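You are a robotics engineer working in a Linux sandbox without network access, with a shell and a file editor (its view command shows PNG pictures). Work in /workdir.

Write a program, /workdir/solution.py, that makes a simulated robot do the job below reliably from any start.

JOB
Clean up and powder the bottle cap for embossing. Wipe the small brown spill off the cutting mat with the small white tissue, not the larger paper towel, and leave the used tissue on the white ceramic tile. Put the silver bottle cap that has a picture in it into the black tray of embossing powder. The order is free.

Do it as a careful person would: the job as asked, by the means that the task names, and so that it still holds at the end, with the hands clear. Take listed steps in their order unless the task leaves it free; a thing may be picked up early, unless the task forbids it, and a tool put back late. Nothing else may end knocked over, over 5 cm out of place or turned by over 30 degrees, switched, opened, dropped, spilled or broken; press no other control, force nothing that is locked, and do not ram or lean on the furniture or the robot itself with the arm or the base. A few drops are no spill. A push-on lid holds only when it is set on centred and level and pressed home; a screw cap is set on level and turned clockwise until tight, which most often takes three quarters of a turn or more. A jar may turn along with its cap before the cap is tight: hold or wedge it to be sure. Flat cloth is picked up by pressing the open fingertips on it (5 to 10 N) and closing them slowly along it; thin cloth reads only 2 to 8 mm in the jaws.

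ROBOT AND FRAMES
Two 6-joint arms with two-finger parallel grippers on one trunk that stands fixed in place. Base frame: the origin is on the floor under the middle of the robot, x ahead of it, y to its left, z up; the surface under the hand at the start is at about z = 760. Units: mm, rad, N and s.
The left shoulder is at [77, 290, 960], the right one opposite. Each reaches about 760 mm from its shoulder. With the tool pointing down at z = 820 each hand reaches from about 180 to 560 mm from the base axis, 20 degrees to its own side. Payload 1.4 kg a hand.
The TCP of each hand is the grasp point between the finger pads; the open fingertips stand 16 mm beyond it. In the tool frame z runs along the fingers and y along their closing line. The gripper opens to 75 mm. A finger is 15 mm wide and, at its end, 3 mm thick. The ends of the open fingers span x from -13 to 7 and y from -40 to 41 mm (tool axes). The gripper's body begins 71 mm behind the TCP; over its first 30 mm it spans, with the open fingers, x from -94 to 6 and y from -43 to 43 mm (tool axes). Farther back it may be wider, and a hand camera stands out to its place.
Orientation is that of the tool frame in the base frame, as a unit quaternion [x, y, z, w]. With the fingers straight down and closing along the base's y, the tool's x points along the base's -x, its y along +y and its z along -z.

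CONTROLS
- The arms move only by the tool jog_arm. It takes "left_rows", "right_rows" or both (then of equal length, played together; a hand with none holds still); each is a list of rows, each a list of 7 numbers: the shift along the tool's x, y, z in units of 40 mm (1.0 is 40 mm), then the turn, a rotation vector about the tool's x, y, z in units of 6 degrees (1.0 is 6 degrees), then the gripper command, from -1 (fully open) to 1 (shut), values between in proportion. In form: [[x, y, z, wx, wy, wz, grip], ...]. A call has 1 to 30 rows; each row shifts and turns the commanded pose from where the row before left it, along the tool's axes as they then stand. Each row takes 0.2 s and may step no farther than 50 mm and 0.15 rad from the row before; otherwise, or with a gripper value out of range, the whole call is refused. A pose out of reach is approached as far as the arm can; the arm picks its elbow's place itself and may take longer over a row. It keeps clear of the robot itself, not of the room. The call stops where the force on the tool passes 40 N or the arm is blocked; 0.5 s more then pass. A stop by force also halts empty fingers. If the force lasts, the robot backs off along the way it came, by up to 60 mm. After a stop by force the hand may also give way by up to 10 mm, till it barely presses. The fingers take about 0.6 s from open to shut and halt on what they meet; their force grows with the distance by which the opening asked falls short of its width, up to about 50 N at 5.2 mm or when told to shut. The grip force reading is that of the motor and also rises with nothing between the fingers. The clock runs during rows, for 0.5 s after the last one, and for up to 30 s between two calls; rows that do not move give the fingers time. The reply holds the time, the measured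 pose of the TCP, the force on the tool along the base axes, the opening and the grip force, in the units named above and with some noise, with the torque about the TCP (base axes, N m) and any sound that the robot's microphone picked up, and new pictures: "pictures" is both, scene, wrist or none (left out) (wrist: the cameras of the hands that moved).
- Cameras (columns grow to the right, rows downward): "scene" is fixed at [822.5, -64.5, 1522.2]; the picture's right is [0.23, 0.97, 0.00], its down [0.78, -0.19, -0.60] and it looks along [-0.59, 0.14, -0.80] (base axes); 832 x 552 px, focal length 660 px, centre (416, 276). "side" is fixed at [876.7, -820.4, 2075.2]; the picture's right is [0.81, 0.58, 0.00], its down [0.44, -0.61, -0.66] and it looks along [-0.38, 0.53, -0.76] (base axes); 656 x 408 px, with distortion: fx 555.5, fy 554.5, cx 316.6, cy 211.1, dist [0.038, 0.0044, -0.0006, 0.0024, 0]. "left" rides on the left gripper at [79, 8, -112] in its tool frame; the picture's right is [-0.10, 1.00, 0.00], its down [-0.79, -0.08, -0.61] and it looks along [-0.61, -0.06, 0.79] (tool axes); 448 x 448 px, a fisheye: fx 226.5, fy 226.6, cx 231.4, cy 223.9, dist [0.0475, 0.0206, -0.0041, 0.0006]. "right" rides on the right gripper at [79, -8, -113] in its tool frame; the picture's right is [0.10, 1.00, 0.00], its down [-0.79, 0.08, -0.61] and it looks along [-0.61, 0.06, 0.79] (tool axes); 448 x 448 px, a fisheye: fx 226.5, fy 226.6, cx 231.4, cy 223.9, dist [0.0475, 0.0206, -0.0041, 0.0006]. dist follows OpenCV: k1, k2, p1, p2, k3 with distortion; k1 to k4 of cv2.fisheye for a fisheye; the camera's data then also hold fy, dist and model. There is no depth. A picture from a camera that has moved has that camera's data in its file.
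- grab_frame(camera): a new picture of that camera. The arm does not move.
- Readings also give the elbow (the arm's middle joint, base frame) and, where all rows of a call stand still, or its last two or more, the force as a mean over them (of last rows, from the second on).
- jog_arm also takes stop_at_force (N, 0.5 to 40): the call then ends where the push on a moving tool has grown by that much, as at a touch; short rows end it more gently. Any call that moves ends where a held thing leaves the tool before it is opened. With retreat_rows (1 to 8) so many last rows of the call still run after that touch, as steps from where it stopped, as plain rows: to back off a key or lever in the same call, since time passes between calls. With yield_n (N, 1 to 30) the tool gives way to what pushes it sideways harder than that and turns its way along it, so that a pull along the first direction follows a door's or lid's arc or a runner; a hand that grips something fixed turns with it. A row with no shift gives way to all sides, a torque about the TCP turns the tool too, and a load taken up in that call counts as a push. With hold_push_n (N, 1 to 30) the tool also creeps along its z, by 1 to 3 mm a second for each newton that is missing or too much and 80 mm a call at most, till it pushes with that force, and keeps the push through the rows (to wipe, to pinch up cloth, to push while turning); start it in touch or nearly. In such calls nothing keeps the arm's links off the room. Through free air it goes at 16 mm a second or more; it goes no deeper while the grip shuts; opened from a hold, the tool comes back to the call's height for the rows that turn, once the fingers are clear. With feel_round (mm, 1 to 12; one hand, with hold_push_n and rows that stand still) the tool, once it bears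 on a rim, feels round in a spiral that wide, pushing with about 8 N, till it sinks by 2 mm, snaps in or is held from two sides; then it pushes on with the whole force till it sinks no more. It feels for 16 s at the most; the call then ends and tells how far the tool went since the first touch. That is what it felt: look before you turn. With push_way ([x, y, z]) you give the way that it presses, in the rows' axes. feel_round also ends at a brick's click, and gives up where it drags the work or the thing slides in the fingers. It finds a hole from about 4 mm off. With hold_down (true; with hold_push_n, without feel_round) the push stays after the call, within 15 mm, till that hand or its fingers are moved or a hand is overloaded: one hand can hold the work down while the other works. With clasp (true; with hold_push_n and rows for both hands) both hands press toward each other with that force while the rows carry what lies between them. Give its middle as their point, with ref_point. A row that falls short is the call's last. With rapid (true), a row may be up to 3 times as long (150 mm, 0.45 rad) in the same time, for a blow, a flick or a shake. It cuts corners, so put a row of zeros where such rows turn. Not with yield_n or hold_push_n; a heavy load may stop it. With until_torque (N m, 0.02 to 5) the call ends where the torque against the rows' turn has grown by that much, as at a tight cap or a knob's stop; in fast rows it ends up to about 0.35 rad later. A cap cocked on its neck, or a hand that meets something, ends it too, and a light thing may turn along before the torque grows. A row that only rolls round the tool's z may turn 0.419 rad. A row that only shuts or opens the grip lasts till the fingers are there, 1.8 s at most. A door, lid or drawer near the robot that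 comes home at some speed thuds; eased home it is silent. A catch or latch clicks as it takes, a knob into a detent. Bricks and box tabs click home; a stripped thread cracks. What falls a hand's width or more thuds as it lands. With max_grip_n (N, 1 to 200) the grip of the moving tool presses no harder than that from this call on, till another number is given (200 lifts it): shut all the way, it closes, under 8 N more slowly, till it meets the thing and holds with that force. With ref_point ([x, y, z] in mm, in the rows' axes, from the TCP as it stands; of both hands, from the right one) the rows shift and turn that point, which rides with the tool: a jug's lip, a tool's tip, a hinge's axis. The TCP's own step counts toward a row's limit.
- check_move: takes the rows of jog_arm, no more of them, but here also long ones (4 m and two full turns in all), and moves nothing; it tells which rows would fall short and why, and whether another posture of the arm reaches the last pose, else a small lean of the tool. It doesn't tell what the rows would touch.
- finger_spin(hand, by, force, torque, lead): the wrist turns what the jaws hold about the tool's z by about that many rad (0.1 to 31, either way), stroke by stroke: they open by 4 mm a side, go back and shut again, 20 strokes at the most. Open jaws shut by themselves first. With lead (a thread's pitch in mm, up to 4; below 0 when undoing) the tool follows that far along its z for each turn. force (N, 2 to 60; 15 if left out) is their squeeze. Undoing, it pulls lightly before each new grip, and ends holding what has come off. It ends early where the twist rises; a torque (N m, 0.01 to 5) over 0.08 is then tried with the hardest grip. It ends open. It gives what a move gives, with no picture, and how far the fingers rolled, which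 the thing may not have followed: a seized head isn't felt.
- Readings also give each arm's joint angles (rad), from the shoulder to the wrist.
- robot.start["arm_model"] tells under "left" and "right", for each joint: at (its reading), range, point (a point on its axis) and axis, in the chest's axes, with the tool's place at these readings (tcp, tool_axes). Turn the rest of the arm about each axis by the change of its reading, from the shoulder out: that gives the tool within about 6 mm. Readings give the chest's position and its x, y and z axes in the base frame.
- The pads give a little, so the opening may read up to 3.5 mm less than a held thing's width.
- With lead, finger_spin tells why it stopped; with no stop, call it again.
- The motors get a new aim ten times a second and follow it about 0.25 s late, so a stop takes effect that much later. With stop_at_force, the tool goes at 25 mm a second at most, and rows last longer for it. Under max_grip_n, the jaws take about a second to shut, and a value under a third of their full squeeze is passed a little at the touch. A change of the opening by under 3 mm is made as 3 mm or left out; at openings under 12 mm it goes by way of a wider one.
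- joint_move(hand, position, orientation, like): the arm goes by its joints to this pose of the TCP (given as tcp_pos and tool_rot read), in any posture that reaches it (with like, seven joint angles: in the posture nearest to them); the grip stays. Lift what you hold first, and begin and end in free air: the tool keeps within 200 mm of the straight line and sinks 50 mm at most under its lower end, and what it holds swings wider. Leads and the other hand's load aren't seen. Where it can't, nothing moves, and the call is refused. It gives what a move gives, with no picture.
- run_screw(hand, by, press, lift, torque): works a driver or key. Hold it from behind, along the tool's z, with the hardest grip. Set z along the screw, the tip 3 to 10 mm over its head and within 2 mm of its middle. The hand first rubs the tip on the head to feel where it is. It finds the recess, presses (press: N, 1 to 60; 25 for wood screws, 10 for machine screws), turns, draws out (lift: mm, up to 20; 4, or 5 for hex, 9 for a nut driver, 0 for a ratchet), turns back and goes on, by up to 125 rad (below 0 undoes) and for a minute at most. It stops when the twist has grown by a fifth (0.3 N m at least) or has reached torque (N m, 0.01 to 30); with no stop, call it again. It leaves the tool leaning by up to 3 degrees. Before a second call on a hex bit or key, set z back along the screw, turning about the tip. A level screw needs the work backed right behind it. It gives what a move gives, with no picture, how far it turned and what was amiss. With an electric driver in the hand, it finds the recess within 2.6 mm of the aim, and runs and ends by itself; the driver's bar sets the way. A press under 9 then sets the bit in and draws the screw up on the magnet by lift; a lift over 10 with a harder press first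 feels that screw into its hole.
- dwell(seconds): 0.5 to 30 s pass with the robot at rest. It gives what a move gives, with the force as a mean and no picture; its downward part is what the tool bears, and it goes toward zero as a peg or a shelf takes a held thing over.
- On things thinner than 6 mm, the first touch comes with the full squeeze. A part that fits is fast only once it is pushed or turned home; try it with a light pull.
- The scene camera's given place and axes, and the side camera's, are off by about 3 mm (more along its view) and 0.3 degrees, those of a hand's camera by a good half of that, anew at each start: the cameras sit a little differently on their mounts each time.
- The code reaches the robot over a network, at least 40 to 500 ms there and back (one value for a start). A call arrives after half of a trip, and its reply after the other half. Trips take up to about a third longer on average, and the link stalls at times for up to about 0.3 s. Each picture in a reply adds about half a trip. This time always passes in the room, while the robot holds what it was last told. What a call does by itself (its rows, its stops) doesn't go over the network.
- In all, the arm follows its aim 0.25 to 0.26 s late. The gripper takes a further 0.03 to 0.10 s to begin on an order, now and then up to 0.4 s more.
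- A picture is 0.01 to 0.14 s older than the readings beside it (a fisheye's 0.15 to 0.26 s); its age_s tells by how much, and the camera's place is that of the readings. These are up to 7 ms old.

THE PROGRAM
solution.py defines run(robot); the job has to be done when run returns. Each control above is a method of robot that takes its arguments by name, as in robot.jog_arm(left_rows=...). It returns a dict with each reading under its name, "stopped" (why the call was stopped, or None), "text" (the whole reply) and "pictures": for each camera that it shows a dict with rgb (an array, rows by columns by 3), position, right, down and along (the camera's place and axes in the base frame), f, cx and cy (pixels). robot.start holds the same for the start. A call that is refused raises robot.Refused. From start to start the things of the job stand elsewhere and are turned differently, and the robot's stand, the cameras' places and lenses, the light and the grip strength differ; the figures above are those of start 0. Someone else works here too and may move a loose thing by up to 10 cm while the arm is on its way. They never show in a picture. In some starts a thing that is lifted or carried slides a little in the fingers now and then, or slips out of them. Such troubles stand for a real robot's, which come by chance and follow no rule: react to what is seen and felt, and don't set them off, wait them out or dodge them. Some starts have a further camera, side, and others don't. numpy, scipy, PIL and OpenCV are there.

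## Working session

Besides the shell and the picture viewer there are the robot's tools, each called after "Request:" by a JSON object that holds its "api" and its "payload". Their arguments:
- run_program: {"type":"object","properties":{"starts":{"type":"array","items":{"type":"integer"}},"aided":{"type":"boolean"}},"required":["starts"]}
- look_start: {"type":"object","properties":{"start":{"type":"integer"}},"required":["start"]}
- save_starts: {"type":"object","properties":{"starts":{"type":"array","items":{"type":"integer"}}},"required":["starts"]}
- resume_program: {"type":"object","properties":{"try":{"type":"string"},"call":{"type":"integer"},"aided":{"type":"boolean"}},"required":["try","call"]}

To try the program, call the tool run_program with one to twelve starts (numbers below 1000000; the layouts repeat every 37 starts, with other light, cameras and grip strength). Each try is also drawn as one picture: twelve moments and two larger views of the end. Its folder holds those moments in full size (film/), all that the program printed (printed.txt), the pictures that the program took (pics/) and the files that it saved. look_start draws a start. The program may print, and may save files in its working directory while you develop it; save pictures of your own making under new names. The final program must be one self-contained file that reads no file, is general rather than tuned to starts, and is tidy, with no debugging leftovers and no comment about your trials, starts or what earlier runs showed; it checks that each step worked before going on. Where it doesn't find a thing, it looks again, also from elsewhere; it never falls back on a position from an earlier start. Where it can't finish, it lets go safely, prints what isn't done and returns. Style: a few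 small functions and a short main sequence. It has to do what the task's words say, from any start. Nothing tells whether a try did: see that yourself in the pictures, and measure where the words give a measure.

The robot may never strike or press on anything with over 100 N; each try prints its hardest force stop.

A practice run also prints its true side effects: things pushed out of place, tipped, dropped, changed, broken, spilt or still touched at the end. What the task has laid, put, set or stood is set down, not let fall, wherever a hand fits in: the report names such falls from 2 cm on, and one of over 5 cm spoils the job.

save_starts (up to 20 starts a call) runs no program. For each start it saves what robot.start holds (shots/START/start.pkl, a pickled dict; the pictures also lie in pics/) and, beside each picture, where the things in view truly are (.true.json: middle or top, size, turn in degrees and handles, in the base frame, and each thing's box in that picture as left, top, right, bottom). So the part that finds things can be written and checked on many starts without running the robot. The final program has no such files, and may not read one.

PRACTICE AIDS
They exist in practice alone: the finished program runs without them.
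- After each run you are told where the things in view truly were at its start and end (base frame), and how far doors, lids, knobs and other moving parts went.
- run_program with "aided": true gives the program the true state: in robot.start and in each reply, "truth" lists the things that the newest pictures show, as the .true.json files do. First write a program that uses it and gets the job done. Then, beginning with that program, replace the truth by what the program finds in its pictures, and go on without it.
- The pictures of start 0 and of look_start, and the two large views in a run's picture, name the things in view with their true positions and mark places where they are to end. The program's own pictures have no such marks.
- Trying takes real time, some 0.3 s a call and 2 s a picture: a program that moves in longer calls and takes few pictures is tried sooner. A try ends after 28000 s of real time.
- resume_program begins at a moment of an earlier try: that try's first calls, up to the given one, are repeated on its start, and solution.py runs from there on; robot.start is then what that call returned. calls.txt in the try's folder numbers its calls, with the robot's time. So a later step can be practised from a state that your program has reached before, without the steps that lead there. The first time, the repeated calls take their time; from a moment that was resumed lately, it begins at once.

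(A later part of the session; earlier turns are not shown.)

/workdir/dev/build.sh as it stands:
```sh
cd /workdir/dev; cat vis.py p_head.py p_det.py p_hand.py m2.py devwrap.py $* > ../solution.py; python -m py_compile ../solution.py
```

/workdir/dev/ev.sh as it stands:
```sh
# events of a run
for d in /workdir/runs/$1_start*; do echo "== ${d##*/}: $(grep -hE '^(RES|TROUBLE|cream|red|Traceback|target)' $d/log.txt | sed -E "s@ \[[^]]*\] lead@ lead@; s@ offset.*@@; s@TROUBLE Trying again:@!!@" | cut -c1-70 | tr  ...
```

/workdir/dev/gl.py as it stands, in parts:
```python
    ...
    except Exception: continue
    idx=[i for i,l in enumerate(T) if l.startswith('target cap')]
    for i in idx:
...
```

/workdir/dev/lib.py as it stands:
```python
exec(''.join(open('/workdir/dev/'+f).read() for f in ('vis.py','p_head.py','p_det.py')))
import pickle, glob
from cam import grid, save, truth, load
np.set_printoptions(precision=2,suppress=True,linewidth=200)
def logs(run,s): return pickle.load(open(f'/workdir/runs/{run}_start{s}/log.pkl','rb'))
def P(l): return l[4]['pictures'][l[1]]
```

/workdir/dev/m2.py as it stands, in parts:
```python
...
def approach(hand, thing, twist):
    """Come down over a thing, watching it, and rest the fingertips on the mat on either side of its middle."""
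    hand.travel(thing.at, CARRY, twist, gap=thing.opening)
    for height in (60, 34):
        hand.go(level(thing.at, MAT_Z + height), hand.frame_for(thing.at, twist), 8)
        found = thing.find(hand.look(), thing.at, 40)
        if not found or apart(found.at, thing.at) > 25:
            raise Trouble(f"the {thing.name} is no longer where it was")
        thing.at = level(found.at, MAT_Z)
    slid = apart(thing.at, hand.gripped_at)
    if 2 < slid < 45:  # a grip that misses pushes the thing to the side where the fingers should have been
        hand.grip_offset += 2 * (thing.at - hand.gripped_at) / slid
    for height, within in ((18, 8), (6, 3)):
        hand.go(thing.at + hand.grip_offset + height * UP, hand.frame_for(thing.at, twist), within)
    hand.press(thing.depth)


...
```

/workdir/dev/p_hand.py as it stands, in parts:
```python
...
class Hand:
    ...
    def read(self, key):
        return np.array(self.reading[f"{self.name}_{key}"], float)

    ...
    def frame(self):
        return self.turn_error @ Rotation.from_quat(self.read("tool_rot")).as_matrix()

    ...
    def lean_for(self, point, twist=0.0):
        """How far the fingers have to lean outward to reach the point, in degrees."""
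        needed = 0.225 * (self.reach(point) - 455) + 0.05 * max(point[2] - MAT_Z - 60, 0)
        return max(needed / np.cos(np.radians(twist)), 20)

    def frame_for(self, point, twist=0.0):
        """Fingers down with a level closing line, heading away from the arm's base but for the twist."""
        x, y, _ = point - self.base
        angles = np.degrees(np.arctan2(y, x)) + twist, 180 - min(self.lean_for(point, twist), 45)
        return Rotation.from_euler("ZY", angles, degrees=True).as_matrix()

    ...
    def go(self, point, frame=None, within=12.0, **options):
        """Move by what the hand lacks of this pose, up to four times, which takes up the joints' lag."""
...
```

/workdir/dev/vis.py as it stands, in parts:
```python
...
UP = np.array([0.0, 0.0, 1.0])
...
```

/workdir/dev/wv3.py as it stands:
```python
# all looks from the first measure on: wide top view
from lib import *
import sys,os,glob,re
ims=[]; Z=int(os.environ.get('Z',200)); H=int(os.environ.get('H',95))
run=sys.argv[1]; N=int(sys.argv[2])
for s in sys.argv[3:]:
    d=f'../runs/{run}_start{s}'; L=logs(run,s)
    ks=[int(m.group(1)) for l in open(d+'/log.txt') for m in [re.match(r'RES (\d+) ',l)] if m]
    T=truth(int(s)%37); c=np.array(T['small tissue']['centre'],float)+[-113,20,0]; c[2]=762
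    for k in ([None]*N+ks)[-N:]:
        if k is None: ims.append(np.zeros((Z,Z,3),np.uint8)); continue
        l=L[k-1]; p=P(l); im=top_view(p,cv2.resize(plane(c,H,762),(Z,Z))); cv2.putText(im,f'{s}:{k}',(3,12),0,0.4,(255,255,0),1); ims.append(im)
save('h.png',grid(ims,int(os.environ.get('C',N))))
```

```bash
cd /workdir/dev; python - <<'E'
s=open('m2.py').read()
old='''    for height, within in ((18, 8), (6, 3)):
        hand.go(thing.at + hand.grip_offset + height * UP, hand.frame_for(thing.at, twist), within)
'''
new='''    frame = hand.frame_for(thing.at, twist)
    short = max(4 - 0.1 * hand.lean_for(thing.at, twist), 0)  # the more upright a finger, the more of it lies ahead
    aim = thing.at + hand.grip_offset - short * np.cross(frame[:, 1], UP)
    for height, within in ((18, 8), (6, 3)):
        hand.go(aim + height * UP, frame, within)
'''
assert old in s
open('m2.py','w').write(s.replace(old,new))
E
sh build.sh
```

```text
(no output)
```

Request:
{"api": "run_program", "payload": {"starts": [200,201,202,203,204,205,206,207,208,209,210,211]}}

```text
start 200: the program ran to its end; ended at 264 s after 127 calls; force stops 0; side effects: none; picture: runs/069_start200/film.png
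truly, at the start (base frame, mm): small tissue middle [565.0, -89.0, 763.0], its own corners [[529.0, -79.0, 762.0], [546.0, -121.0, 762.0], [601.0, -99.0, 762.0], [585.0, -57.0, 762.0]], 100% lying open; ceramic tile top [300.0, -150.0, 767.0], turned -93.0 degrees; picture bottle cap middle [469.0, 56.0, 764.0], turned 60.0 degrees; powder tray middle [493.0, 248.0, 783.0], turned 153.0 degrees; ceramic tile middle [300.0, -150.0, 763.0], turned -90.0 degrees; circle punch middle [583.0, -243.0, 787.0], turned 78.0 degrees; punch lever middle [588.0, -272.0, 797.0], turned to -0.0 degrees (shut 0.0, open 14.0); ink pad lid middle [662.0, -48.0, 775.0], turned 59.0 degrees; teaspoon middle [502.0, 420.0, 768.0], turned 0.0 degrees; embossing ink pad middle [662.0, -48.0, 768.0], turned 59.0 degrees
truly, at the end (base frame, mm): small tissue middle [304.0, -160.0, 769.0], its own corners [[288.0, -160.0, 767.0], [293.0, -178.0, 767.0], [331.0, -152.0, 767.0], [307.0, -143.0, 767.0]], 37% lying open; ceramic tile top [300.0, -150.0, 767.0], turned -93.0 degrees; picture bottle cap middle [493.0, 237.0, 774.0], turned 87.0 degrees; powder tray middle [493.0, 248.0, 783.0], turned 153.0 degrees
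truly, parts that move: punch lever turns from 0 (shut) to 14 (open) degrees: -0 at the start, -0 to -0 on the way, -0 at the end; tweezers leaf turns from 0 (shut) to 5 (open) degrees: -0 at the start, -0 to -0 on the way, -0 at the end; heat tool switch slides from 0 (shut) to 12 (open) mm: 0 at the start, 0 to 0 on the way, 0 at the end; lighter trigger slides from 0 (shut) to 8 (open) mm: -0 at the start, -0 to -0 on the way, -0 at the end; lighter safety switch slides from 0 (shut) to 5 (open) mm: 0 at the start, 0 to 0 on the way, 0 at the end

start 201: the program ran to its end; ended at 339 s after 153 calls; force stops 0; side effects: none; picture: runs/069_start201/film.png
truly, at the start (base frame, mm): small tissue middle [615.0, -139.0, 763.0], its own corners [[579.0, -129.0, 762.0], [596.0, -171.0, 762.0], [651.0, -149.0, 762.0], [635.0, -107.0, 762.0]], 100% lying open; ceramic tile top [350.0, -200.0, 767.0], turned -93.0 degrees; picture bottle cap middle [620.0, -13.0, 764.0], turned -37.0 degrees; powder tray middle [543.0, 204.0, 783.0], turned 41.0 degrees; ceramic tile middle [350.0, -200.0, 763.0], turned -90.0 degrees; circle punch middle [633.0, -293.0, 787.0], turned 78.0 degrees; punch lever middle [638.0, -322.0, 797.0], turned to -0.0 degrees (shut 0.0, open 14.0)
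truly, at the end (base frame, mm): small tissue middle [352.0, -219.0, 769.0], its own corners [[341.0, -211.0, 767.0], [335.0, -220.0, 767.0], [358.0, -230.0, 767.0], [362.0, -220.0, 767.0]], 24% lying open; ceramic tile top [350.0, -200.0, 767.0], turned -93.0 degrees; picture bottle cap middle [536.0, 197.0, 774.0], turned -26.0 degrees; powder tray middle [543.0, 204.0, 783.0], turned 41.0 degrees
truly, parts that move: punch lever turns from 0 (shut) to 14 (open) degrees: -0 at the start, -0 to -0 on the way, -0 at the end; tweezers leaf turns from 0 (shut) to 5 (open) degrees: -0 at the start, -0 to -0 on the way, -0 at the end; lighter safety switch slides from 0 (shut) to 5 (open) mm: 0 at the start, 0 to 0 on the way, 0 at the end; lighter trigger slides from 0 (shut) to 8 (open) mm: -0 at the start, -0 to -0 on the way, -0 at the end
Trying again: the cap is not in the fingers

start 202: the program ran to its end; ended at 230 s after 125 calls; force stops 0; side effects: none; picture: runs/069_start202/film.png
truly, at the start (base frame, mm): small tissue middle [565.0, -89.0, 763.0], its own corners [[529.0, -79.0, 762.0], [546.0, -121.0, 762.0], [601.0, -99.0, 762.0], [585.0, -57.0, 762.0]], 100% lying open; ceramic tile top [300.0, -150.0, 767.0], turned -93.0 degrees; picture bottle cap middle [542.0, -31.0, 764.0], turned -77.0 degrees; powder tray middle [486.0, 194.0, 783.0], turned 74.0 degrees; ceramic tile middle [300.0, -150.0, 763.0], turned -90.0 degrees; circle punch middle [583.0, -243.0, 787.0], turned 78.0 degrees; punch lever middle [588.0, -272.0, 797.0], turned to -0.0 degrees (shut 0.0, open 14.0); blank bottle cap middle [637.0, -272.0, 776.0], turned -90.0 degrees; ink pad lid middle [662.0, -48.0, 775.0], turned 59.0 degrees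; tweezers middle [478.0, -458.0, 764.0], turned 0.0 degrees; embossing ink pad middle [662.0, -48.0, 768.0], turned 59.0 degrees; teaspoon middle [502.0, 420.0, 768.0], turned 0.0 degrees; tweezers leaf middle [480.0, -464.0, 764.0], turned to -0.0 degrees (shut 0.0, open 5.0)
truly, at the end (base frame, mm): small tissue middle [299.0, -144.0, 768.0], its own corners [[282.0, -137.0, 767.0], [285.0, -156.0, 767.0], [319.0, -139.0, 767.0], [308.0, -129.0, 769.0]], 26% lying open; ceramic tile top [300.0, -150.0, 767.0], turned -93.0 degrees; picture bottle cap middle [473.0, 193.0, 774.0], turned -49.0 degrees; powder tray middle [486.0, 194.0, 783.0], turned 74.0 degrees
truly, parts that move: punch lever turns from 0 (shut) to 14 (open) degrees: -0 at the start, -0 to -0 on the way, -0 at the end; tweezers leaf turns from 0 (shut) to 5 (open) degrees: -0 at the start, -0 to -0 on the way, -0 at the end; heat tool switch slides from 0 (shut) to 12 (open) mm: 0 at the start, 0 to 0 on the way, 0 at the end; lighter safety switch slides from 0 (shut) to 5 (open) mm: 0 at the start, 0 to 0 on the way, 0 at the end; lighter trigger slides from 0 (shut) to 8 (open) mm: -0 at the start, -0 to -0 on the way, -0 at the end

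start 203: the program ran to its end; ended at 350 s after 155 calls; force stops 0; side effects: none; picture: runs/069_start203/film.png
truly, at the start (base frame, mm): small tissue middle [565.0, -39.0, 763.0], its own corners [[529.0, -29.0, 762.0], [546.0, -71.0, 762.0], [601.0, -49.0, 762.0], [585.0, -7.0, 762.0]], 100% lying open; ceramic tile top [300.0, -100.0, 767.0], turned -93.0 degrees; picture bottle cap middle [570.0, 95.0, 764.0], turned -66.0 degrees; powder tray middle [515.0, 244.0, 783.0], turned -99.0 degrees; ceramic tile middle [300.0, -100.0, 763.0], turned -90.0 degrees; circle punch middle [583.0, -193.0, 787.0], turned 78.0 degrees; punch lever middle [588.0, -222.0, 797.0], turned to -0.0 degrees (shut 0.0, open 14.0); ink pad lid middle [662.0, 2.0, 775.0], turned 59.0 degrees; embossing ink pad middle [662.0, 2.0, 768.0], turned 59.0 degrees
truly, at the end (base frame, mm): small tissue middle [303.0, -99.0, 769.0], its own corners [[288.0, -102.0, 767.0], [293.0, -114.0, 767.0], [319.0, -92.0, 767.0], [303.0, -85.0, 767.0]], 26% lying open; ceramic tile top [300.0, -100.0, 767.0], turned -93.0 degrees; picture bottle cap middle [512.0, 238.0, 774.0], turned -117.0 degrees; powder tray middle [515.0, 244.0, 783.0], turned -99.0 degrees; tea light middle [460.0, -620.0, 772.0], turned -90.0 degrees
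truly, parts that move: punch lever turns from 0 (shut) to 14 (open) degrees: -0 at the start, -0 to -0 on the way, -0 at the end; tweezers leaf turns from 0 (shut) to 5 (open) degrees: -0 at the start, -0 to -0 on the way, -0 at the end; heat tool switch slides from 0 (shut) to 12 (open) mm: 0 at the start, 0 to 0 on the way, 0 at the end; lighter safety switch slides from 0 (shut) to 5 (open) mm: 0 at the start, 0 to 0 on the way, 0 at the end; lighter trigger slides from 0 (shut) to 8 (open) mm: -0 at the start, -0 to -0 on the way, -0 at the end
Trying again: the cap is not in the fingers

start 204: the program ran to its end; ended at 1007 s after 404 calls; force stops 1, the hardest at 40 N; side effects: lighter was pushed out of place; cap was dropped, not set down; picture bottle cap was let fall 19 cm into its place; picture: runs/069_start204/film.png
truly, at the start (base frame, mm): small tissue middle [565.0, -139.0, 763.0], its own corners [[529.0, -129.0, 762.0], [546.0, -171.0, 762.0], [601.0, -149.0, 762.0], [585.0, -107.0, 762.0]], 100% lying open; ceramic tile top [300.0, -200.0, 767.0], turned -93.0 degrees; picture bottle cap middle [537.0, -95.0, 764.0], turned 27.0 degrees; powder tray middle [471.0, 67.0, 783.0], turned 96.0 degrees; ceramic tile middle [300.0, -200.0, 763.0], turned -90.0 degrees; circle punch middle [583.0, -293.0, 787.0], turned 78.0 degrees; punch lever middle [588.0, -322.0, 797.0], turned to -0.0 degrees (shut 0.0, open 14.0)
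truly, at the end (base frame, mm): small tissue middle [302.0, -208.0, 769.0], its own corners [[281.0, -210.0, 767.0], [296.0, -225.0, 767.0], [325.0, -202.0, 767.0], [306.0, -193.0, 768.0]], 30% lying open; ceramic tile top [300.0, -200.0, 767.0], turned -93.0 degrees; picture bottle cap middle [351.0, -390.0, 762.0], turned 17.0 degrees; powder tray middle [474.0, 69.0, 783.0], turned 96.0 degrees
truly, parts that move: punch lever turns from 0 (shut) to 14 (open) degrees: -0 at the start, -0 to -0 on the way, -0 at the end; tweezers leaf turns from 0 (shut) to 5 (open) degrees: -0 at the start, -0 to -0 on the way, -0 at the end; heat tool switch slides from 0 (shut) to 12 (open) mm: 0 at the start, 0 to 0 on the way, 0 at the end; lighter safety switch slides from 0 (shut) to 5 (open) mm: 0 at the start, 0 to 0 on the way, 0 at the end; lighter trigger slides from 0 (shut) to 8 (open) mm: -0 at the start, -0 to -0 on the way, -0 at the end
Trying again: the cap is not in the fingers
Trying again: the cap is not in the fingers
Trying again: the cap was not found
Trying again: the cap is no longer where it was
Trying again: the right arm stopped: stopped in row 8 (right hand): the force on the tool passed its limit at 40 N (the readings are from after the stop); the commanded pose is now the measured one
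Trying again: the tray was not found
Trying again: the tray was not found
Trying again: the tray was not found
Trying again: the tray was not found
Trying again: the tray was not found
Not done: the cap is not in the tray.

start 205: the program ran to its end; ended at 295 s after 160 calls; force stops 0; side effects: none; picture: runs/069_start205/film.png
truly, at the start (base frame, mm): small tissue middle [615.0, -89.0, 763.0], its own corners [[579.0, -79.0, 762.0], [596.0, -121.0, 762.0], [651.0, -99.0, 762.0], [635.0, -57.0, 762.0]], 100% lying open; ceramic tile top [350.0, -150.0, 767.0], turned -93.0 degrees; picture bottle cap middle [588.0, 39.0, 764.0], turned 96.0 degrees; powder tray middle [529.0, 246.0, 783.0], turned 50.0 degrees; ceramic tile middle [350.0, -150.0, 763.0], turned -90.0 degrees; punch lever middle [638.0, -272.0, 797.0], turned to -0.0 degrees (shut 0.0, open 14.0); circle punch middle [633.0, -243.0, 787.0], turned 78.0 degrees; tweezers middle [528.0, -458.0, 764.0], turned 0.0 degrees
truly, at the end (base frame, mm): small tissue middle [355.0, -157.0, 769.0], its own corners [[344.0, -165.0, 767.0], [348.0, -171.0, 767.0], [365.0, -151.0, 768.0], [362.0, -153.0, 767.0]], 18% lying open; ceramic tile top [350.0, -150.0, 767.0], turned -93.0 degrees; picture bottle cap middle [520.0, 249.0, 774.0], turned -173.0 degrees; powder tray middle [529.0, 246.0, 783.0], turned 50.0 degrees
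truly, parts that move: punch lever turns from 0 (shut) to 14 (open) degrees: -0 at the start, -0 to -0 on the way, -0 at the end; tweezers leaf turns from 0 (shut) to 5 (open) degrees: -0 at the start, -0 to -0 on the way, -0 at the end; heat tool switch slides from 0 (shut) to 12 (open) mm: 0 at the start, 0 to 0 on the way, 0 at the end; lighter safety switch slides from 0 (shut) to 5 (open) mm: 0 at the start, 0 to 0 on the way, 0 at the end; lighter trigger slides from 0 (shut) to 8 (open) mm: -0 at the start, -0 to -0 on the way, -0 at the end
Trying again: the cap is not in the fingers

start 206: the program ran to its end; ended at 303 s after 149 calls; force stops 0; side effects: none; picture: runs/069_start206/film.png
truly, at the start (base frame, mm): small tissue middle [565.0, -89.0, 763.0], its own corners [[529.0, -79.0, 762.0], [546.0, -121.0, 762.0], [601.0, -99.0, 762.0], [585.0, -57.0, 762.0]], 100% lying open; ceramic tile top [300.0, -150.0, 767.0], turned -93.0 degrees; picture bottle cap middle [569.0, 36.0, 764.0], turned -94.0 degrees; powder tray middle [498.0, 207.0, 783.0], turned -25.0 degrees; ceramic tile middle [300.0, -150.0, 763.0], turned -90.0 degrees; teaspoon middle [502.0, 420.0, 768.0], turned 0.0 degrees; circle punch middle [583.0, -243.0, 787.0], turned 78.0 degrees; punch lever middle [588.0, -272.0, 797.0], turned to -0.0 degrees (shut 0.0, open 14.0)
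truly, at the end (base frame, mm): small tissue middle [299.0, -147.0, 769.0], its own corners [[282.0, -147.0, 767.0], [289.0, -158.0, 767.0], [316.0, -144.0, 767.0], [309.0, -137.0, 769.0]], 23% lying open; ceramic tile top [300.0, -150.0, 767.0], turned -93.0 degrees; picture bottle cap middle [492.0, 202.0, 774.0], turned -64.0 degrees; powder tray middle [498.0, 207.0, 783.0], turned -25.0 degrees
truly, parts that move: punch lever turns from 0 (shut) to 14 (open) degrees: -0 at the start, -0 to -0 on the way, -0 at the end; tweezers leaf turns from 0 (shut) to 5 (open) degrees: -0 at the start, -0 to -0 on the way, -0 at the end; heat tool switch slides from 0 (shut) to 12 (open) mm: 0 at the start, 0 to 0 on the way, 0 at the end; lighter safety switch slides from 0 (shut) to 5 (open) mm: 0 at the start, 0 to 0 on the way, 0 at the end; lighter trigger slides from 0 (shut) to 8 (open) mm: -0 at the start, -0 to -0 on the way, -0 at the end
Trying again: the cap is not in the fingers

start 207: the program ran to its end; ended at 454 s after 225 calls; force stops 0; side effects: none; picture: runs/069_start207/film.png
truly, at the start (base frame, mm): small tissue middle [565.0, -139.0, 763.0], its own corners [[529.0, -129.0, 762.0], [546.0, -171.0, 762.0], [601.0, -149.0, 762.0], [585.0, -107.0, 762.0]], 100% lying open; ceramic tile top [300.0, -200.0, 767.0], turned -93.0 degrees; picture bottle cap middle [544.0, -73.0, 764.0], turned -123.0 degrees; powder tray middle [510.0, 82.0, 783.0], turned -90.0 degrees; ceramic tile middle [300.0, -200.0, 763.0], turned -90.0 degrees
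truly, at the end (base frame, mm): small tissue middle [301.0, -203.0, 769.0], its own corners [[280.0, -200.0, 767.0], [294.0, -222.0, 771.0], [323.0, -199.0, 767.0], [312.0, -184.0, 767.0]], 42% lying open; ceramic tile top [300.0, -200.0, 767.0], turned -93.0 degrees; picture bottle cap middle [505.0, 78.0, 774.0], turned -116.0 degrees; powder tray middle [510.0, 82.0, 783.0], turned -90.0 degrees
truly, parts that move: tweezers leaf turns from 0 (shut) to 5 (open) degrees: -0 at the start, -0 to -0 on the way, -0 at the end; punch lever turns from 0 (shut) to 14 (open) degrees: -0 at the start, -0 to -0 on the way, -0 at the end; heat tool switch slides from 0 (shut) to 12 (open) mm: 0 at the start, 0 to 0 on the way, 0 at the end; lighter safety switch slides from 0 (shut) to 5 (open) mm: 0 at the start, 0 to 0 on the way, 0 at the end; lighter trigger slides from 0 (shut) to 8 (open) mm: -0 at the start, -0 to -0 on the way, -0 at the end
Trying again: the tray is no longer where it was
Trying again: the tray is no longer where it was

start 208: the program ran to its end; ended at 262 s after 129 calls; force stops 0; side effects: none; picture: runs/069_start208/film.png
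truly, at the start (base frame, mm): small tissue middle [565.0, -89.0, 763.0], its own corners [[529.0, -79.0, 762.0], [546.0, -121.0, 762.0], [601.0, -99.0, 762.0], [585.0, -57.0, 762.0]], 100% lying open; ceramic tile top [300.0, -150.0, 767.0], turned -93.0 degrees; picture bottle cap middle [576.0, -32.0, 764.0], turned 29.0 degrees; powder tray middle [493.0, 211.0, 783.0], turned -47.0 degrees; ceramic tile middle [300.0, -150.0, 763.0], turned -90.0 degrees; punch lever middle [588.0, -272.0, 797.0], turned to -0.0 degrees (shut 0.0, open 14.0); circle punch middle [583.0, -243.0, 787.0], turned 78.0 degrees; tweezers middle [478.0, -458.0, 764.0], turned 0.0 degrees; tweezers leaf middle [480.0, -464.0, 764.0], turned to -0.0 degrees (shut 0.0, open 5.0); blank bottle cap middle [637.0, -272.0, 776.0], turned -90.0 degrees
truly, at the end (base frame, mm): small tissue middle [299.0, -143.0, 769.0], its own corners [[274.0, -137.0, 771.0], [285.0, -154.0, 767.0], [323.0, -136.0, 767.0], [308.0, -127.0, 767.0]], 39% lying open; ceramic tile top [300.0, -150.0, 767.0], turned -93.0 degrees; picture bottle cap middle [476.0, 207.0, 774.0], turned 53.0 degrees; powder tray middle [493.0, 211.0, 783.0], turned -47.0 degrees
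truly, parts that move: punch lever turns from 0 (shut) to 14 (open) degrees: -0 at the start, -0 to -0 on the way, -0 at the end; tweezers leaf turns from 0 (shut) to 5 (open) degrees: -0 at the start, -0 to -0 on the way, -0 at the end; heat tool switch slides from 0 (shut) to 12 (open) mm: 0 at the start, 0 to 0 on the way, 0 at the end; lighter safety switch slides from 0 (shut) to 5 (open) mm: 0 at the start, 0 to 0 on the way, 0 at the end; lighter trigger slides from 0 (shut) to 8 (open) mm: -0 at the start, -0 to -0 on the way, -0 at the end

start 209: the program ran to its end; ended at 949 s after 415 calls; force stops 0; side effects: none; picture: runs/069_start209/film.png
truly, at the start (base frame, mm): small tissue middle [565.0, -89.0, 763.0], its own corners [[529.0, -79.0, 762.0], [546.0, -121.0, 762.0], [601.0, -99.0, 762.0], [585.0, -57.0, 762.0]], 100% lying open; ceramic tile top [300.0, -150.0, 767.0], turned -93.0 degrees; picture bottle cap middle [465.0, 45.0, 764.0], turned -114.0 degrees; powder tray middle [482.0, 238.0, 783.0], turned 96.0 degrees; ceramic tile middle [300.0, -150.0, 763.0], turned -90.0 degrees; circle punch middle [583.0, -243.0, 787.0], turned 78.0 degrees; punch lever middle [588.0, -272.0, 797.0], turned to -0.0 degrees (shut 0.0, open 14.0); ink pad lid middle [662.0, -48.0, 775.0], turned 59.0 degrees; blank bottle cap middle [637.0, -272.0, 776.0], turned -90.0 degrees; teaspoon middle [502.0, 420.0, 768.0], turned 0.0 degrees; embossing ink pad middle [662.0, -48.0, 768.0], turned 59.0 degrees; tweezers middle [478.0, -458.0, 764.0], turned 0.0 degrees; tweezers leaf middle [480.0, -464.0, 764.0], turned to -0.0 degrees (shut 0.0, open 5.0)
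truly, at the end (base frame, mm): small tissue middle [309.0, -156.0, 770.0], its own corners [[292.0, -157.0, 767.0], [309.0, -177.0, 767.0], [325.0, -143.0, 767.0], [314.0, -138.0, 767.0]], 37% lying open; ceramic tile top [300.0, -150.0, 767.0], turned -93.0 degrees; picture bottle cap middle [738.0, 189.0, 765.0], turned -174.0 degrees; powder tray middle [482.0, 238.0, 783.0], turned 96.0 degrees
truly, parts that move: punch lever turns from 0 (shut) to 14 (open) degrees: -0 at the start, -0 to -0 on the way, -0 at the end; tweezers leaf turns from 0 (shut) to 5 (open) degrees: -0 at the start, -0 to -0 on the way, -0 at the end; heat tool switch slides from 0 (shut) to 12 (open) mm: 0 at the start, 0 to 0 on the way, 0 at the end; lighter safety switch slides from 0 (shut) to 5 (open) mm: 0 at the start, 0 to 0 on the way, 0 at the end; lighter trigger slides from 0 (shut) to 8 (open) mm: -0 at the start, -0 to -0 on the way, -0 at the end
Trying again: the cap is not in the fingers
Trying again: the cap was not found
Trying again: the cap was not found
Trying again: the cap was not found
Trying again: the cap was not found
Trying again: the cap was not found
Trying again: the cap was not found
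Trying again: the cap was not found
Trying again: the cap was not found
Trying again: the cap was not found
Not done: the cap is not in the tray.

start 210: the program ran to its end; ended at 361 s after 158 calls; force stops 0; side effects: none; picture: runs/069_start210/film.png
truly, at the start (base frame, mm): small tissue middle [615.0, -39.0, 763.0], its own corners [[579.0, -29.0, 762.0], [596.0, -71.0, 762.0], [651.0, -49.0, 762.0], [635.0, -7.0, 762.0]], 100% lying open; ceramic tile top [350.0, -100.0, 767.0], turned -93.0 degrees; picture bottle cap middle [583.0, 15.0, 764.0], turned -45.0 degrees; powder tray middle [542.0, 156.0, 783.0], turned 137.0 degrees; ceramic tile middle [350.0, -100.0, 763.0], turned -90.0 degrees; circle punch middle [633.0, -193.0, 787.0], turned 78.0 degrees; punch lever middle [639.0, -222.0, 797.0], turned to -0.0 degrees (shut 0.0, open 14.0)
truly, at the end (base frame, mm): small tissue middle [383.0, -107.0, 769.0], its own corners [[363.0, -104.0, 767.0], [371.0, -117.0, 770.0], [407.0, -95.0, 764.0], [375.0, -95.0, 769.0]], 38% lying open; ceramic tile top [350.0, -100.0, 767.0], turned -93.0 degrees; picture bottle cap middle [538.0, 149.0, 774.0], turned -63.0 degrees; powder tray middle [540.0, 158.0, 783.0], turned 136.0 degrees
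truly, parts that move: punch lever turns from 0 (shut) to 14 (open) degrees: -0 at the start, -0 to -0 on the way, -0 at the end; tweezers leaf turns from 0 (shut) to 5 (open) degrees: -0 at the start, -0 to -0 on the way, -0 at the end; heat tool switch slides from 0 (shut) to 12 (open) mm: 0 at the start, 0 to 0 on the way, 0 at the end; lighter safety switch slides from 0 (shut) to 5 (open) mm: 0 at the start, 0 to 0 on the way, 0 at the end; lighter trigger slides from 0 (shut) to 8 (open) mm: -0 at the start, -0 to -0 on the way, -0 at the end
Trying again: the cap is not in the fingers

start 211: the program ran to its end; ended at 973 s after 385 calls; force stops 0; side effects: cap was dropped, not set down; picture bottle cap was let fall 18 cm into its place; picture: runs/069_start211/film.png
truly, at the start (base frame, mm): small tissue middle [615.0, -139.0, 763.0], its own corners [[579.0, -129.0, 762.0], [596.0, -171.0, 762.0], [651.0, -149.0, 762.0], [635.0, -107.0, 762.0]], 100% lying open; ceramic tile top [350.0, -200.0, 767.0], turned -93.0 degrees; picture bottle cap middle [604.0, -70.0, 764.0], turned 116.0 degrees; powder tray middle [552.0, 197.0, 783.0], turned 96.0 degrees; ceramic tile middle [350.0, -200.0, 763.0], turned -90.0 degrees; circle punch middle [633.0, -293.0, 787.0], turned 78.0 degrees; punch lever middle [638.0, -322.0, 797.0], turned to -0.0 degrees (shut 0.0, open 14.0)
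truly, at the end (base frame, mm): small tissue middle [352.0, -207.0, 769.0], its own corners [[329.0, -202.0, 767.0], [340.0, -224.0, 767.0], [376.0, -206.0, 767.0], [359.0, -189.0, 767.0]], 42% lying open; ceramic tile top [350.0, -200.0, 767.0], turned -93.0 degrees; picture bottle cap middle [355.0, 361.0, 762.0], turned -127.0 degrees; powder tray middle [552.0, 197.0, 783.0], turned 96.0 degrees
truly, parts that move: punch lever turns from 0 (shut) to 14 (open) degrees: -0 at the start, -0 to -0 on the way, -0 at the end; tweezers leaf turns from 0 (shut) to 5 (open) degrees: -0 at the start, -0 to -0 on the way, -0 at the end; lighter safety switch slides from 0 (shut) to 5 (open) mm: 0 at the start, 0 to 0 on the way, 0 at the end; lighter trigger slides from 0 (shut) to 8 (open) mm: -0 at the start, -0 to -0 on the way, -0 at the end
Trying again: the cap is not in the fingers
Trying again: the left arm stopped: stopped in row 13 (left hand): the held thing left the tool; the commanded pose is now the measured one
Trying again: the cap was not found
Trying again: the cap was not found
Trying again: the cap was not found
Trying again: the cap was not found
Trying again: the cap was not found
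Trying again: the cap was not found
Trying again: the cap was not found
Not done: the cap is not in the tray.
```

```bash
cd /workdir/dev; sh ev.sh 069 330 | sed 's/target tissue[^|]*|//; s/RES //g; s/target cap //g'; Z=150 H=60 C=8 python wv3.py 069 2 200 201 202 203 204 205 206 207 208 209 210 211
```

```text
== 069_start200: cream inf|12 663 1.29|15 156 0.26|cream 12|cream 12|red False|lead 4.3 lean 21|red True|
== 069_start201: cream inf|11 672 1.32|14 85 0.28|cream 17|cream 18|red False|lead 1.0 lean 43|!! the cap is not in the fingers|red False|lead 1.1 lean 49|red True|
== 069_start202: cream inf|11 652 1.26|14 162 0.38|cream 8|cream 7|red False|lead 2.0 lean 30|red True|
== 069_start203: cream inf|11 640 1.28|14 170 0.32|cream 4|cream 4|red False|lead 2.6 lean 23|!! the cap is not in the fingers|red False|lead 2.4 lean 20|red True|
== 069_start204: cream inf|11 673 1.32|14 148 0.33|cream 8|cream 8|red False|lead 1.8 lean 21|!! the cap is not in the fingers|red False|lead 4.0 lean 21|!! the cap is not in the fingers|red False|!! the cap was not found|red False|!! the cap is no longer where it was|red False|target 
== 069_start205: cream inf|11 621 1.24|14 132 0.30|cream 11|cream 9|red False|lead 3.4 lean 33|!! the cap is not in the fingers|red False|lead -1.1 lean 39|red True|
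== 069_start206: cream inf|11 685 1.37|14 149 0.30|cream 4|cream 4|red False|lead 4.3 lean 27|!! the cap is not in the fingers|red False|lead 3.7 lean 21|red True|
== 069_start207: cream inf|11 719 1.40|14 145 0.31|cream 3|cream 4|red False|lead 3.3 lean 20|!! the tray is no longer where it was|red False|lead 2.7 lean 21|!! the tray is no longer where it was|red False|lead 1.0 lean 21|red True|
== 069_start208: cream inf|11 748 1.42|14 204 0.36|cream 6|cream 8|red False|lead 1.5 lean 40|red True|
== 069_start209: cream inf|11 693 1.31|14 73 0.29|cream 30|cream 13|cream 13|red False|lead 3.3 lean 21|!! the cap is not in the fingers|red False|!! the cap was not found|red False|!! the cap was not found|red False|!! the cap was not found|red False|!! the cap was not found|red False|!! the cap
== 069_start210: cream inf|12 674 1.33|15 185 0.42|cream 22|cream 32|red False|lead 2.2 lean 35|!! the cap is not in the fingers|red False|lead 3.7 lean 21|red True|
== 069_start211: cream inf|11 694 1.34|14 173 0.40|cream 7|cream 7|red False|lead 1.3 lean 32|red False|lead 4.4 lean 21|!! the cap is not in the fingers|red False|!! the left arm stopped: stopped in row 13 (left hand): the held thing|red False|!! the cap was not found|red False|!! the
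```

```bash
cd /workdir/dev; wc -l vis.py p_det.py p_hand.py m2.py; cat m2.py
```

```text
  108 vis.py
  168 p_det.py
  140 p_hand.py
  246 m2.py
  662 total


# ---------------------------------------------------------------- looking, picking and placing

def nearest(hands, point):
    """The hand nearest to a place; the other one makes way."""
    hand, other = sorted(hands, key=lambda hand: hand.reach(point))
    other.park()
    return hand


def overview(hands, camera="scene"):
    """A picture of a fixed camera, with the arms out of its way."""
    for hand in hands:
        hand.park()
    return hands[0].robot.grab_frame(camera=camera)["pictures"][camera]


def views(hands):
    """New pictures of the desk: from the fixed cameras first, then from the hands."""
    for camera in ("scene", "side"):
        if camera in hands[0].robot.start["pictures"]:
            yield overview(hands, camera)
    for x, y in LOOKOUTS:
        point = np.array([x, y, MAT_Z])
        hand = nearest(hands, point)
        hand.travel(point, 130)
        yield hand.look()


def locate(hands, thing, align=True):
    """Look for a thing from close by: where it last was, then wherever a search of the desk suggests."""
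    for guess in itertools.chain([thing], (thing.find(pic, MIDDLE, ANYWHERE) for pic in views(hands))):
        if guess and guess.at is not None and min(hand.reach(guess.at) for hand in hands) < 690:
            hand = nearest(hands, guess.at)
            hand.travel(guess.at + 30 * (hand.base - guess.at) / hand.reach(guess.at), 120)
            pic = hand.look(align)
            found = thing.find(pic, guess.at, CLOSE)
            if found:
                thing.at, found.pic = found.at, pic
                return found
    raise Trouble(f"the {thing.name} was not found")


def plan_grip(hands, thing, goal):
    """The hand and twist with room for the fingers, an upright grip and reach for the goal; best one not yet tried."""
    at, tall = thing.at, tall_things(overview(hands), thing.at)

    def cost(option):
        hand, twist = option
        lean, cramped = hand.lean_for(at, twist), np.sum(tall * footprint(hand.frame_for(at, twist)))
        leaning = max(lean, min(hand.lean_for(goal), 40)) + 0.3 * lean + 10 * max(lean - 45, 0)
        return cramped / 15 + leaning + 0.05 * abs(twist) + 4 * thing.tried.count(option)

    thing.tried.append(min(itertools.product(hands, range(-60, 61, 15)), key=cost))
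    return thing.tried[-1]


def approach(hand, thing, twist):
    """Come down over a thing, watching it, and rest the fingertips on the mat on either side of its middle."""
    hand.travel(thing.at, CARRY, twist, gap=thing.opening)
    for height in (60, 34):
        hand.go(level(thing.at, MAT_Z + height), hand.frame_for(thing.at, twist), 8)
        found = thing.find(hand.look(), thing.at, 40)
        if not found or apart(found.at, thing.at) > 25:
            raise Trouble(f"the {thing.name} is no longer where it was")
        thing.at = level(found.at, MAT_Z)
    slid = apart(thing.at, hand.gripped_at)
    if 2 < slid < 45:  # a grip that misses pushes the thing to the side where the fingers should have been
        hand.grip_offset += 2 * (thing.at - hand.gripped_at) / slid
    frame = hand.frame_for(thing.at, twist)
    short = max(4 - 0.1 * hand.lean_for(thing.at, twist), 0)  # the more upright a finger, the more of it lies ahead
    aim = thing.at + hand.grip_offset - short * np.cross(frame[:, 1], UP)
    for height, within in ((18, 8), (6, 3)):
        hand.go(aim + height * UP, frame, within)
    hand.press(thing.depth)


def pick(hands, thing, goal):
    """Find a thing, close the fingers of the best hand on it slowly, and lift it."""
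    locate(hands, thing)
    hand, twist = plan_grip(hands, thing, goal)
    approach(hand, thing, twist)
    hand.gripped_at, thing.find = thing.at, thing.find_handled
    for force in thing.squeezes:
        hand.jog(gap=thing.shut, rows=int((hand.gap - thing.shut) / 3.1), rest=3, max_grip_n=force)
        hand.held = thing
    hand.jog((thing.depth + 10) * UP)
    hand.rise()
    return hand


def set_down(hand, at):
    """Lower what the hand holds onto a place, let go of it and rise."""
    frame, thing = hand.frame_for(at), hand.held
    for height, within in ((40, 10), (20, 8), (8, 5), (0, 3)):
        hand.go(at + (thing.hangs + height) * UP, frame, within)
    hand.held, thing.at = None, at
    hand.jog(gap=thing.release, rows=8, rest=2)
    hand.go(at + 45 * UP, frame, 8)


def put(hand, place):
    """Carry the held thing up to its place, make sure where that is now, and set it down there."""
    for aside, height in ((place.aside, CARRY), (0, CARRY), (0, 130), (0, CARRY)):
        ray = place.at - hand.base
        turn = np.copysign(aside, np.cross(ray, hand.tip - hand.base)[2])
        hand.travel(hand.base + Rotation.from_euler("z", turn, degrees=True).apply(ray), height, -2.5 * turn)
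        found = place.find(hand.look(align=False), place.at, CLOSE)
        if found:
            moved, place.at = apart(found.at, place.at), found.at
            if moved < 25:
                return set_down(hand, level(place.at, place.surface))
    raise Trouble(f"the {place.name} is no longer where it was")


# ---------------------------------------------------------------- the job

def measure(hand, spill):
    """Look at the spill from just beyond it, where the held tissue hides none of it."""
    hand.travel(spill.at + 30 * (spill.at - hand.base) / hand.reach(spill.at), 85)
    return stain(hand.look(), spill.at)


def rub(hand, at, height):
    """Let the tissue soak on a place, then wipe to and fro with the fingertips this far clear of the mat."""
    frame = hand.frame_for(at)
    hand.go(at + 30 * UP, frame)
    hand.look()
    hand.go(at + 16 * UP, frame, 4)
    hand.go(at + (height + 2) * UP, frame, 2)
    hand.robot.dwell(seconds=4)
    for ahead, aside in ((0, 42), (8, -42), (16, 42), (8, -42)):
        hand.jog(at + [ahead, aside, height] - hand.tip, frame, step=10)
    hand.jog(30 * UP, step=15)


def wipe(hand, spill):
    """Wipe twice, and then a little lower for as long as more than a thin film shows."""
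    brown, at = measure(hand, spill)
    spill.brown = np.maximum(spill.brown, brown)
    rub(hand, at, 4)
    for height in (4, 3, 2.5):
        rub(hand, at, height)
        spill.gone = np.all(measure(hand, spill)[0] < [0.4, 0.34] * spill.brown)
        if spill.gone:
            return


def shed(hand, tile):
    """A wet tissue may cling to a finger: pin it on the tile with the other one and open the jaws, till it stays."""
    at = level(tile.at, TILE_Z)
    frame = hand.frame_for(at)
    for sign in (1, -1) * 4:
        if tissue_offset(hand.look(align=False), at) < 22:
            return
        side = sign * frame[:, 1]
        rolled = Rotation.from_rotvec(0.35 * np.cross(UP, side)).as_matrix() @ frame
        hand.go(at + 14 * side + 22 * UP, rolled, 6, gap=12)
        hand.go(at + 8 * UP, rolled, 4)
        hand.press(8)
        hand.jog(-18 * sign * rolled[:, 1] - 8 * UP, gap=48, rows=9, rest=2)
        hand.jog(22 * UP)
        hand.go(at + 45 * UP, frame, 8)


def clean_up(hands, spill, tissue, tile):
    """Whether the used tissue lies on the tile; if not, wipe the spill with it and bring it there."""
    if tissue_offset(locate(hands, tile, align=False).pic, tile.at) < 35 and np.any(spill.brown):
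        return True
    if spill.at is None:
        locate(hands, spill)
    hand = pick(hands, tissue, tile.at)
    if not spill.gone:
        wipe(hand, spill)
    put(hand, tile)
    shed(hand, tile)


def powder_cap(hands, cap, tray):
    """Whether the cap lies in the tray; if not, bring it there, or to where the other hand can take it."""
    if bears_cap(locate(hands, tray, align=False).pic, tray.at):
        return True
    room = find_room(overview(hands), MIDDLE, 80)
    hand = pick(hands, cap, tray.at)
    if hand.lean_for(tray.at) < 40:
        put(hand, tray)
    else:
        hand.travel(room, CARRY)
        hand.look()
        set_down(hand, room)


def withdraw(hands):
    for hand in hands:
        hand.park()
    return True


def persist(step, hands, *things):
    """Repeat a step till it finds its work done; what a failed try leaves in a hand is put back first."""
    for _ in range(TRIES):
        try:
            for hand in hands:
                if hand.held:
                    hand.travel(hand.gripped_at, CARRY)
                    set_down(hand, hand.gripped_at)
            if step(hands, *things):
                return True
        except (Trouble, hands[0].robot.Refused) as trouble:
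            print(f"Trying again: {trouble}")
    return False


def make_chart(hands):
    chart = overview(hands)
    for hand in hands:
        hand.chart = chart
    return True


def things():
    """What the job is about: how each thing is found, and how it is gripped or what is set down on it."""
    spill = SimpleNamespace(name="spill", find=find_spill, at=None, brown=0, gone=False)
    tile = SimpleNamespace(name="tile", find=find_tile, at=None, surface=TILE_Z, aside=0)
    tray = SimpleNamespace(name="tray", find=find_tray, at=None, surface=POWDER_Z, aside=15)
    tissue = SimpleNamespace(name="tissue", find=find_tissue, find_handled=find_handled_tissue, at=None, tried=[],
                             opening=24, depth=18, shut=1.0, squeezes=[200], thinnest=0.5, hangs=11, release=40)
    cap = SimpleNamespace(name="cap", find=find_cap, find_handled=find_handled_cap, at=None, tried=[],
                          opening=45, depth=14, shut=0.0, squeezes=[4, 15], thinnest=24, hangs=2, release=48)
    return spill, tissue, tile, cap, tray


def run(robot):
    hands = [Hand(robot, name) for name in ("left", "right")]
    spill, tissue, tile, cap, tray = things()
    if not persist(make_chart, hands):
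        return print("Not done: anything, for the arms do not move out of the camera's view.")
    if not persist(clean_up, hands, spill, tissue, tile):
        print("Not done: the used tissue is not on the tile.")
    if not spill.gone:
        print("Not done: the spill is not wiped off.")
    if not persist(powder_cap, hands, cap, tray):
        print("Not done: the cap is not in the tray.")
    if not persist(withdraw, hands):
        print("Not done: the hands are not clear.")
```

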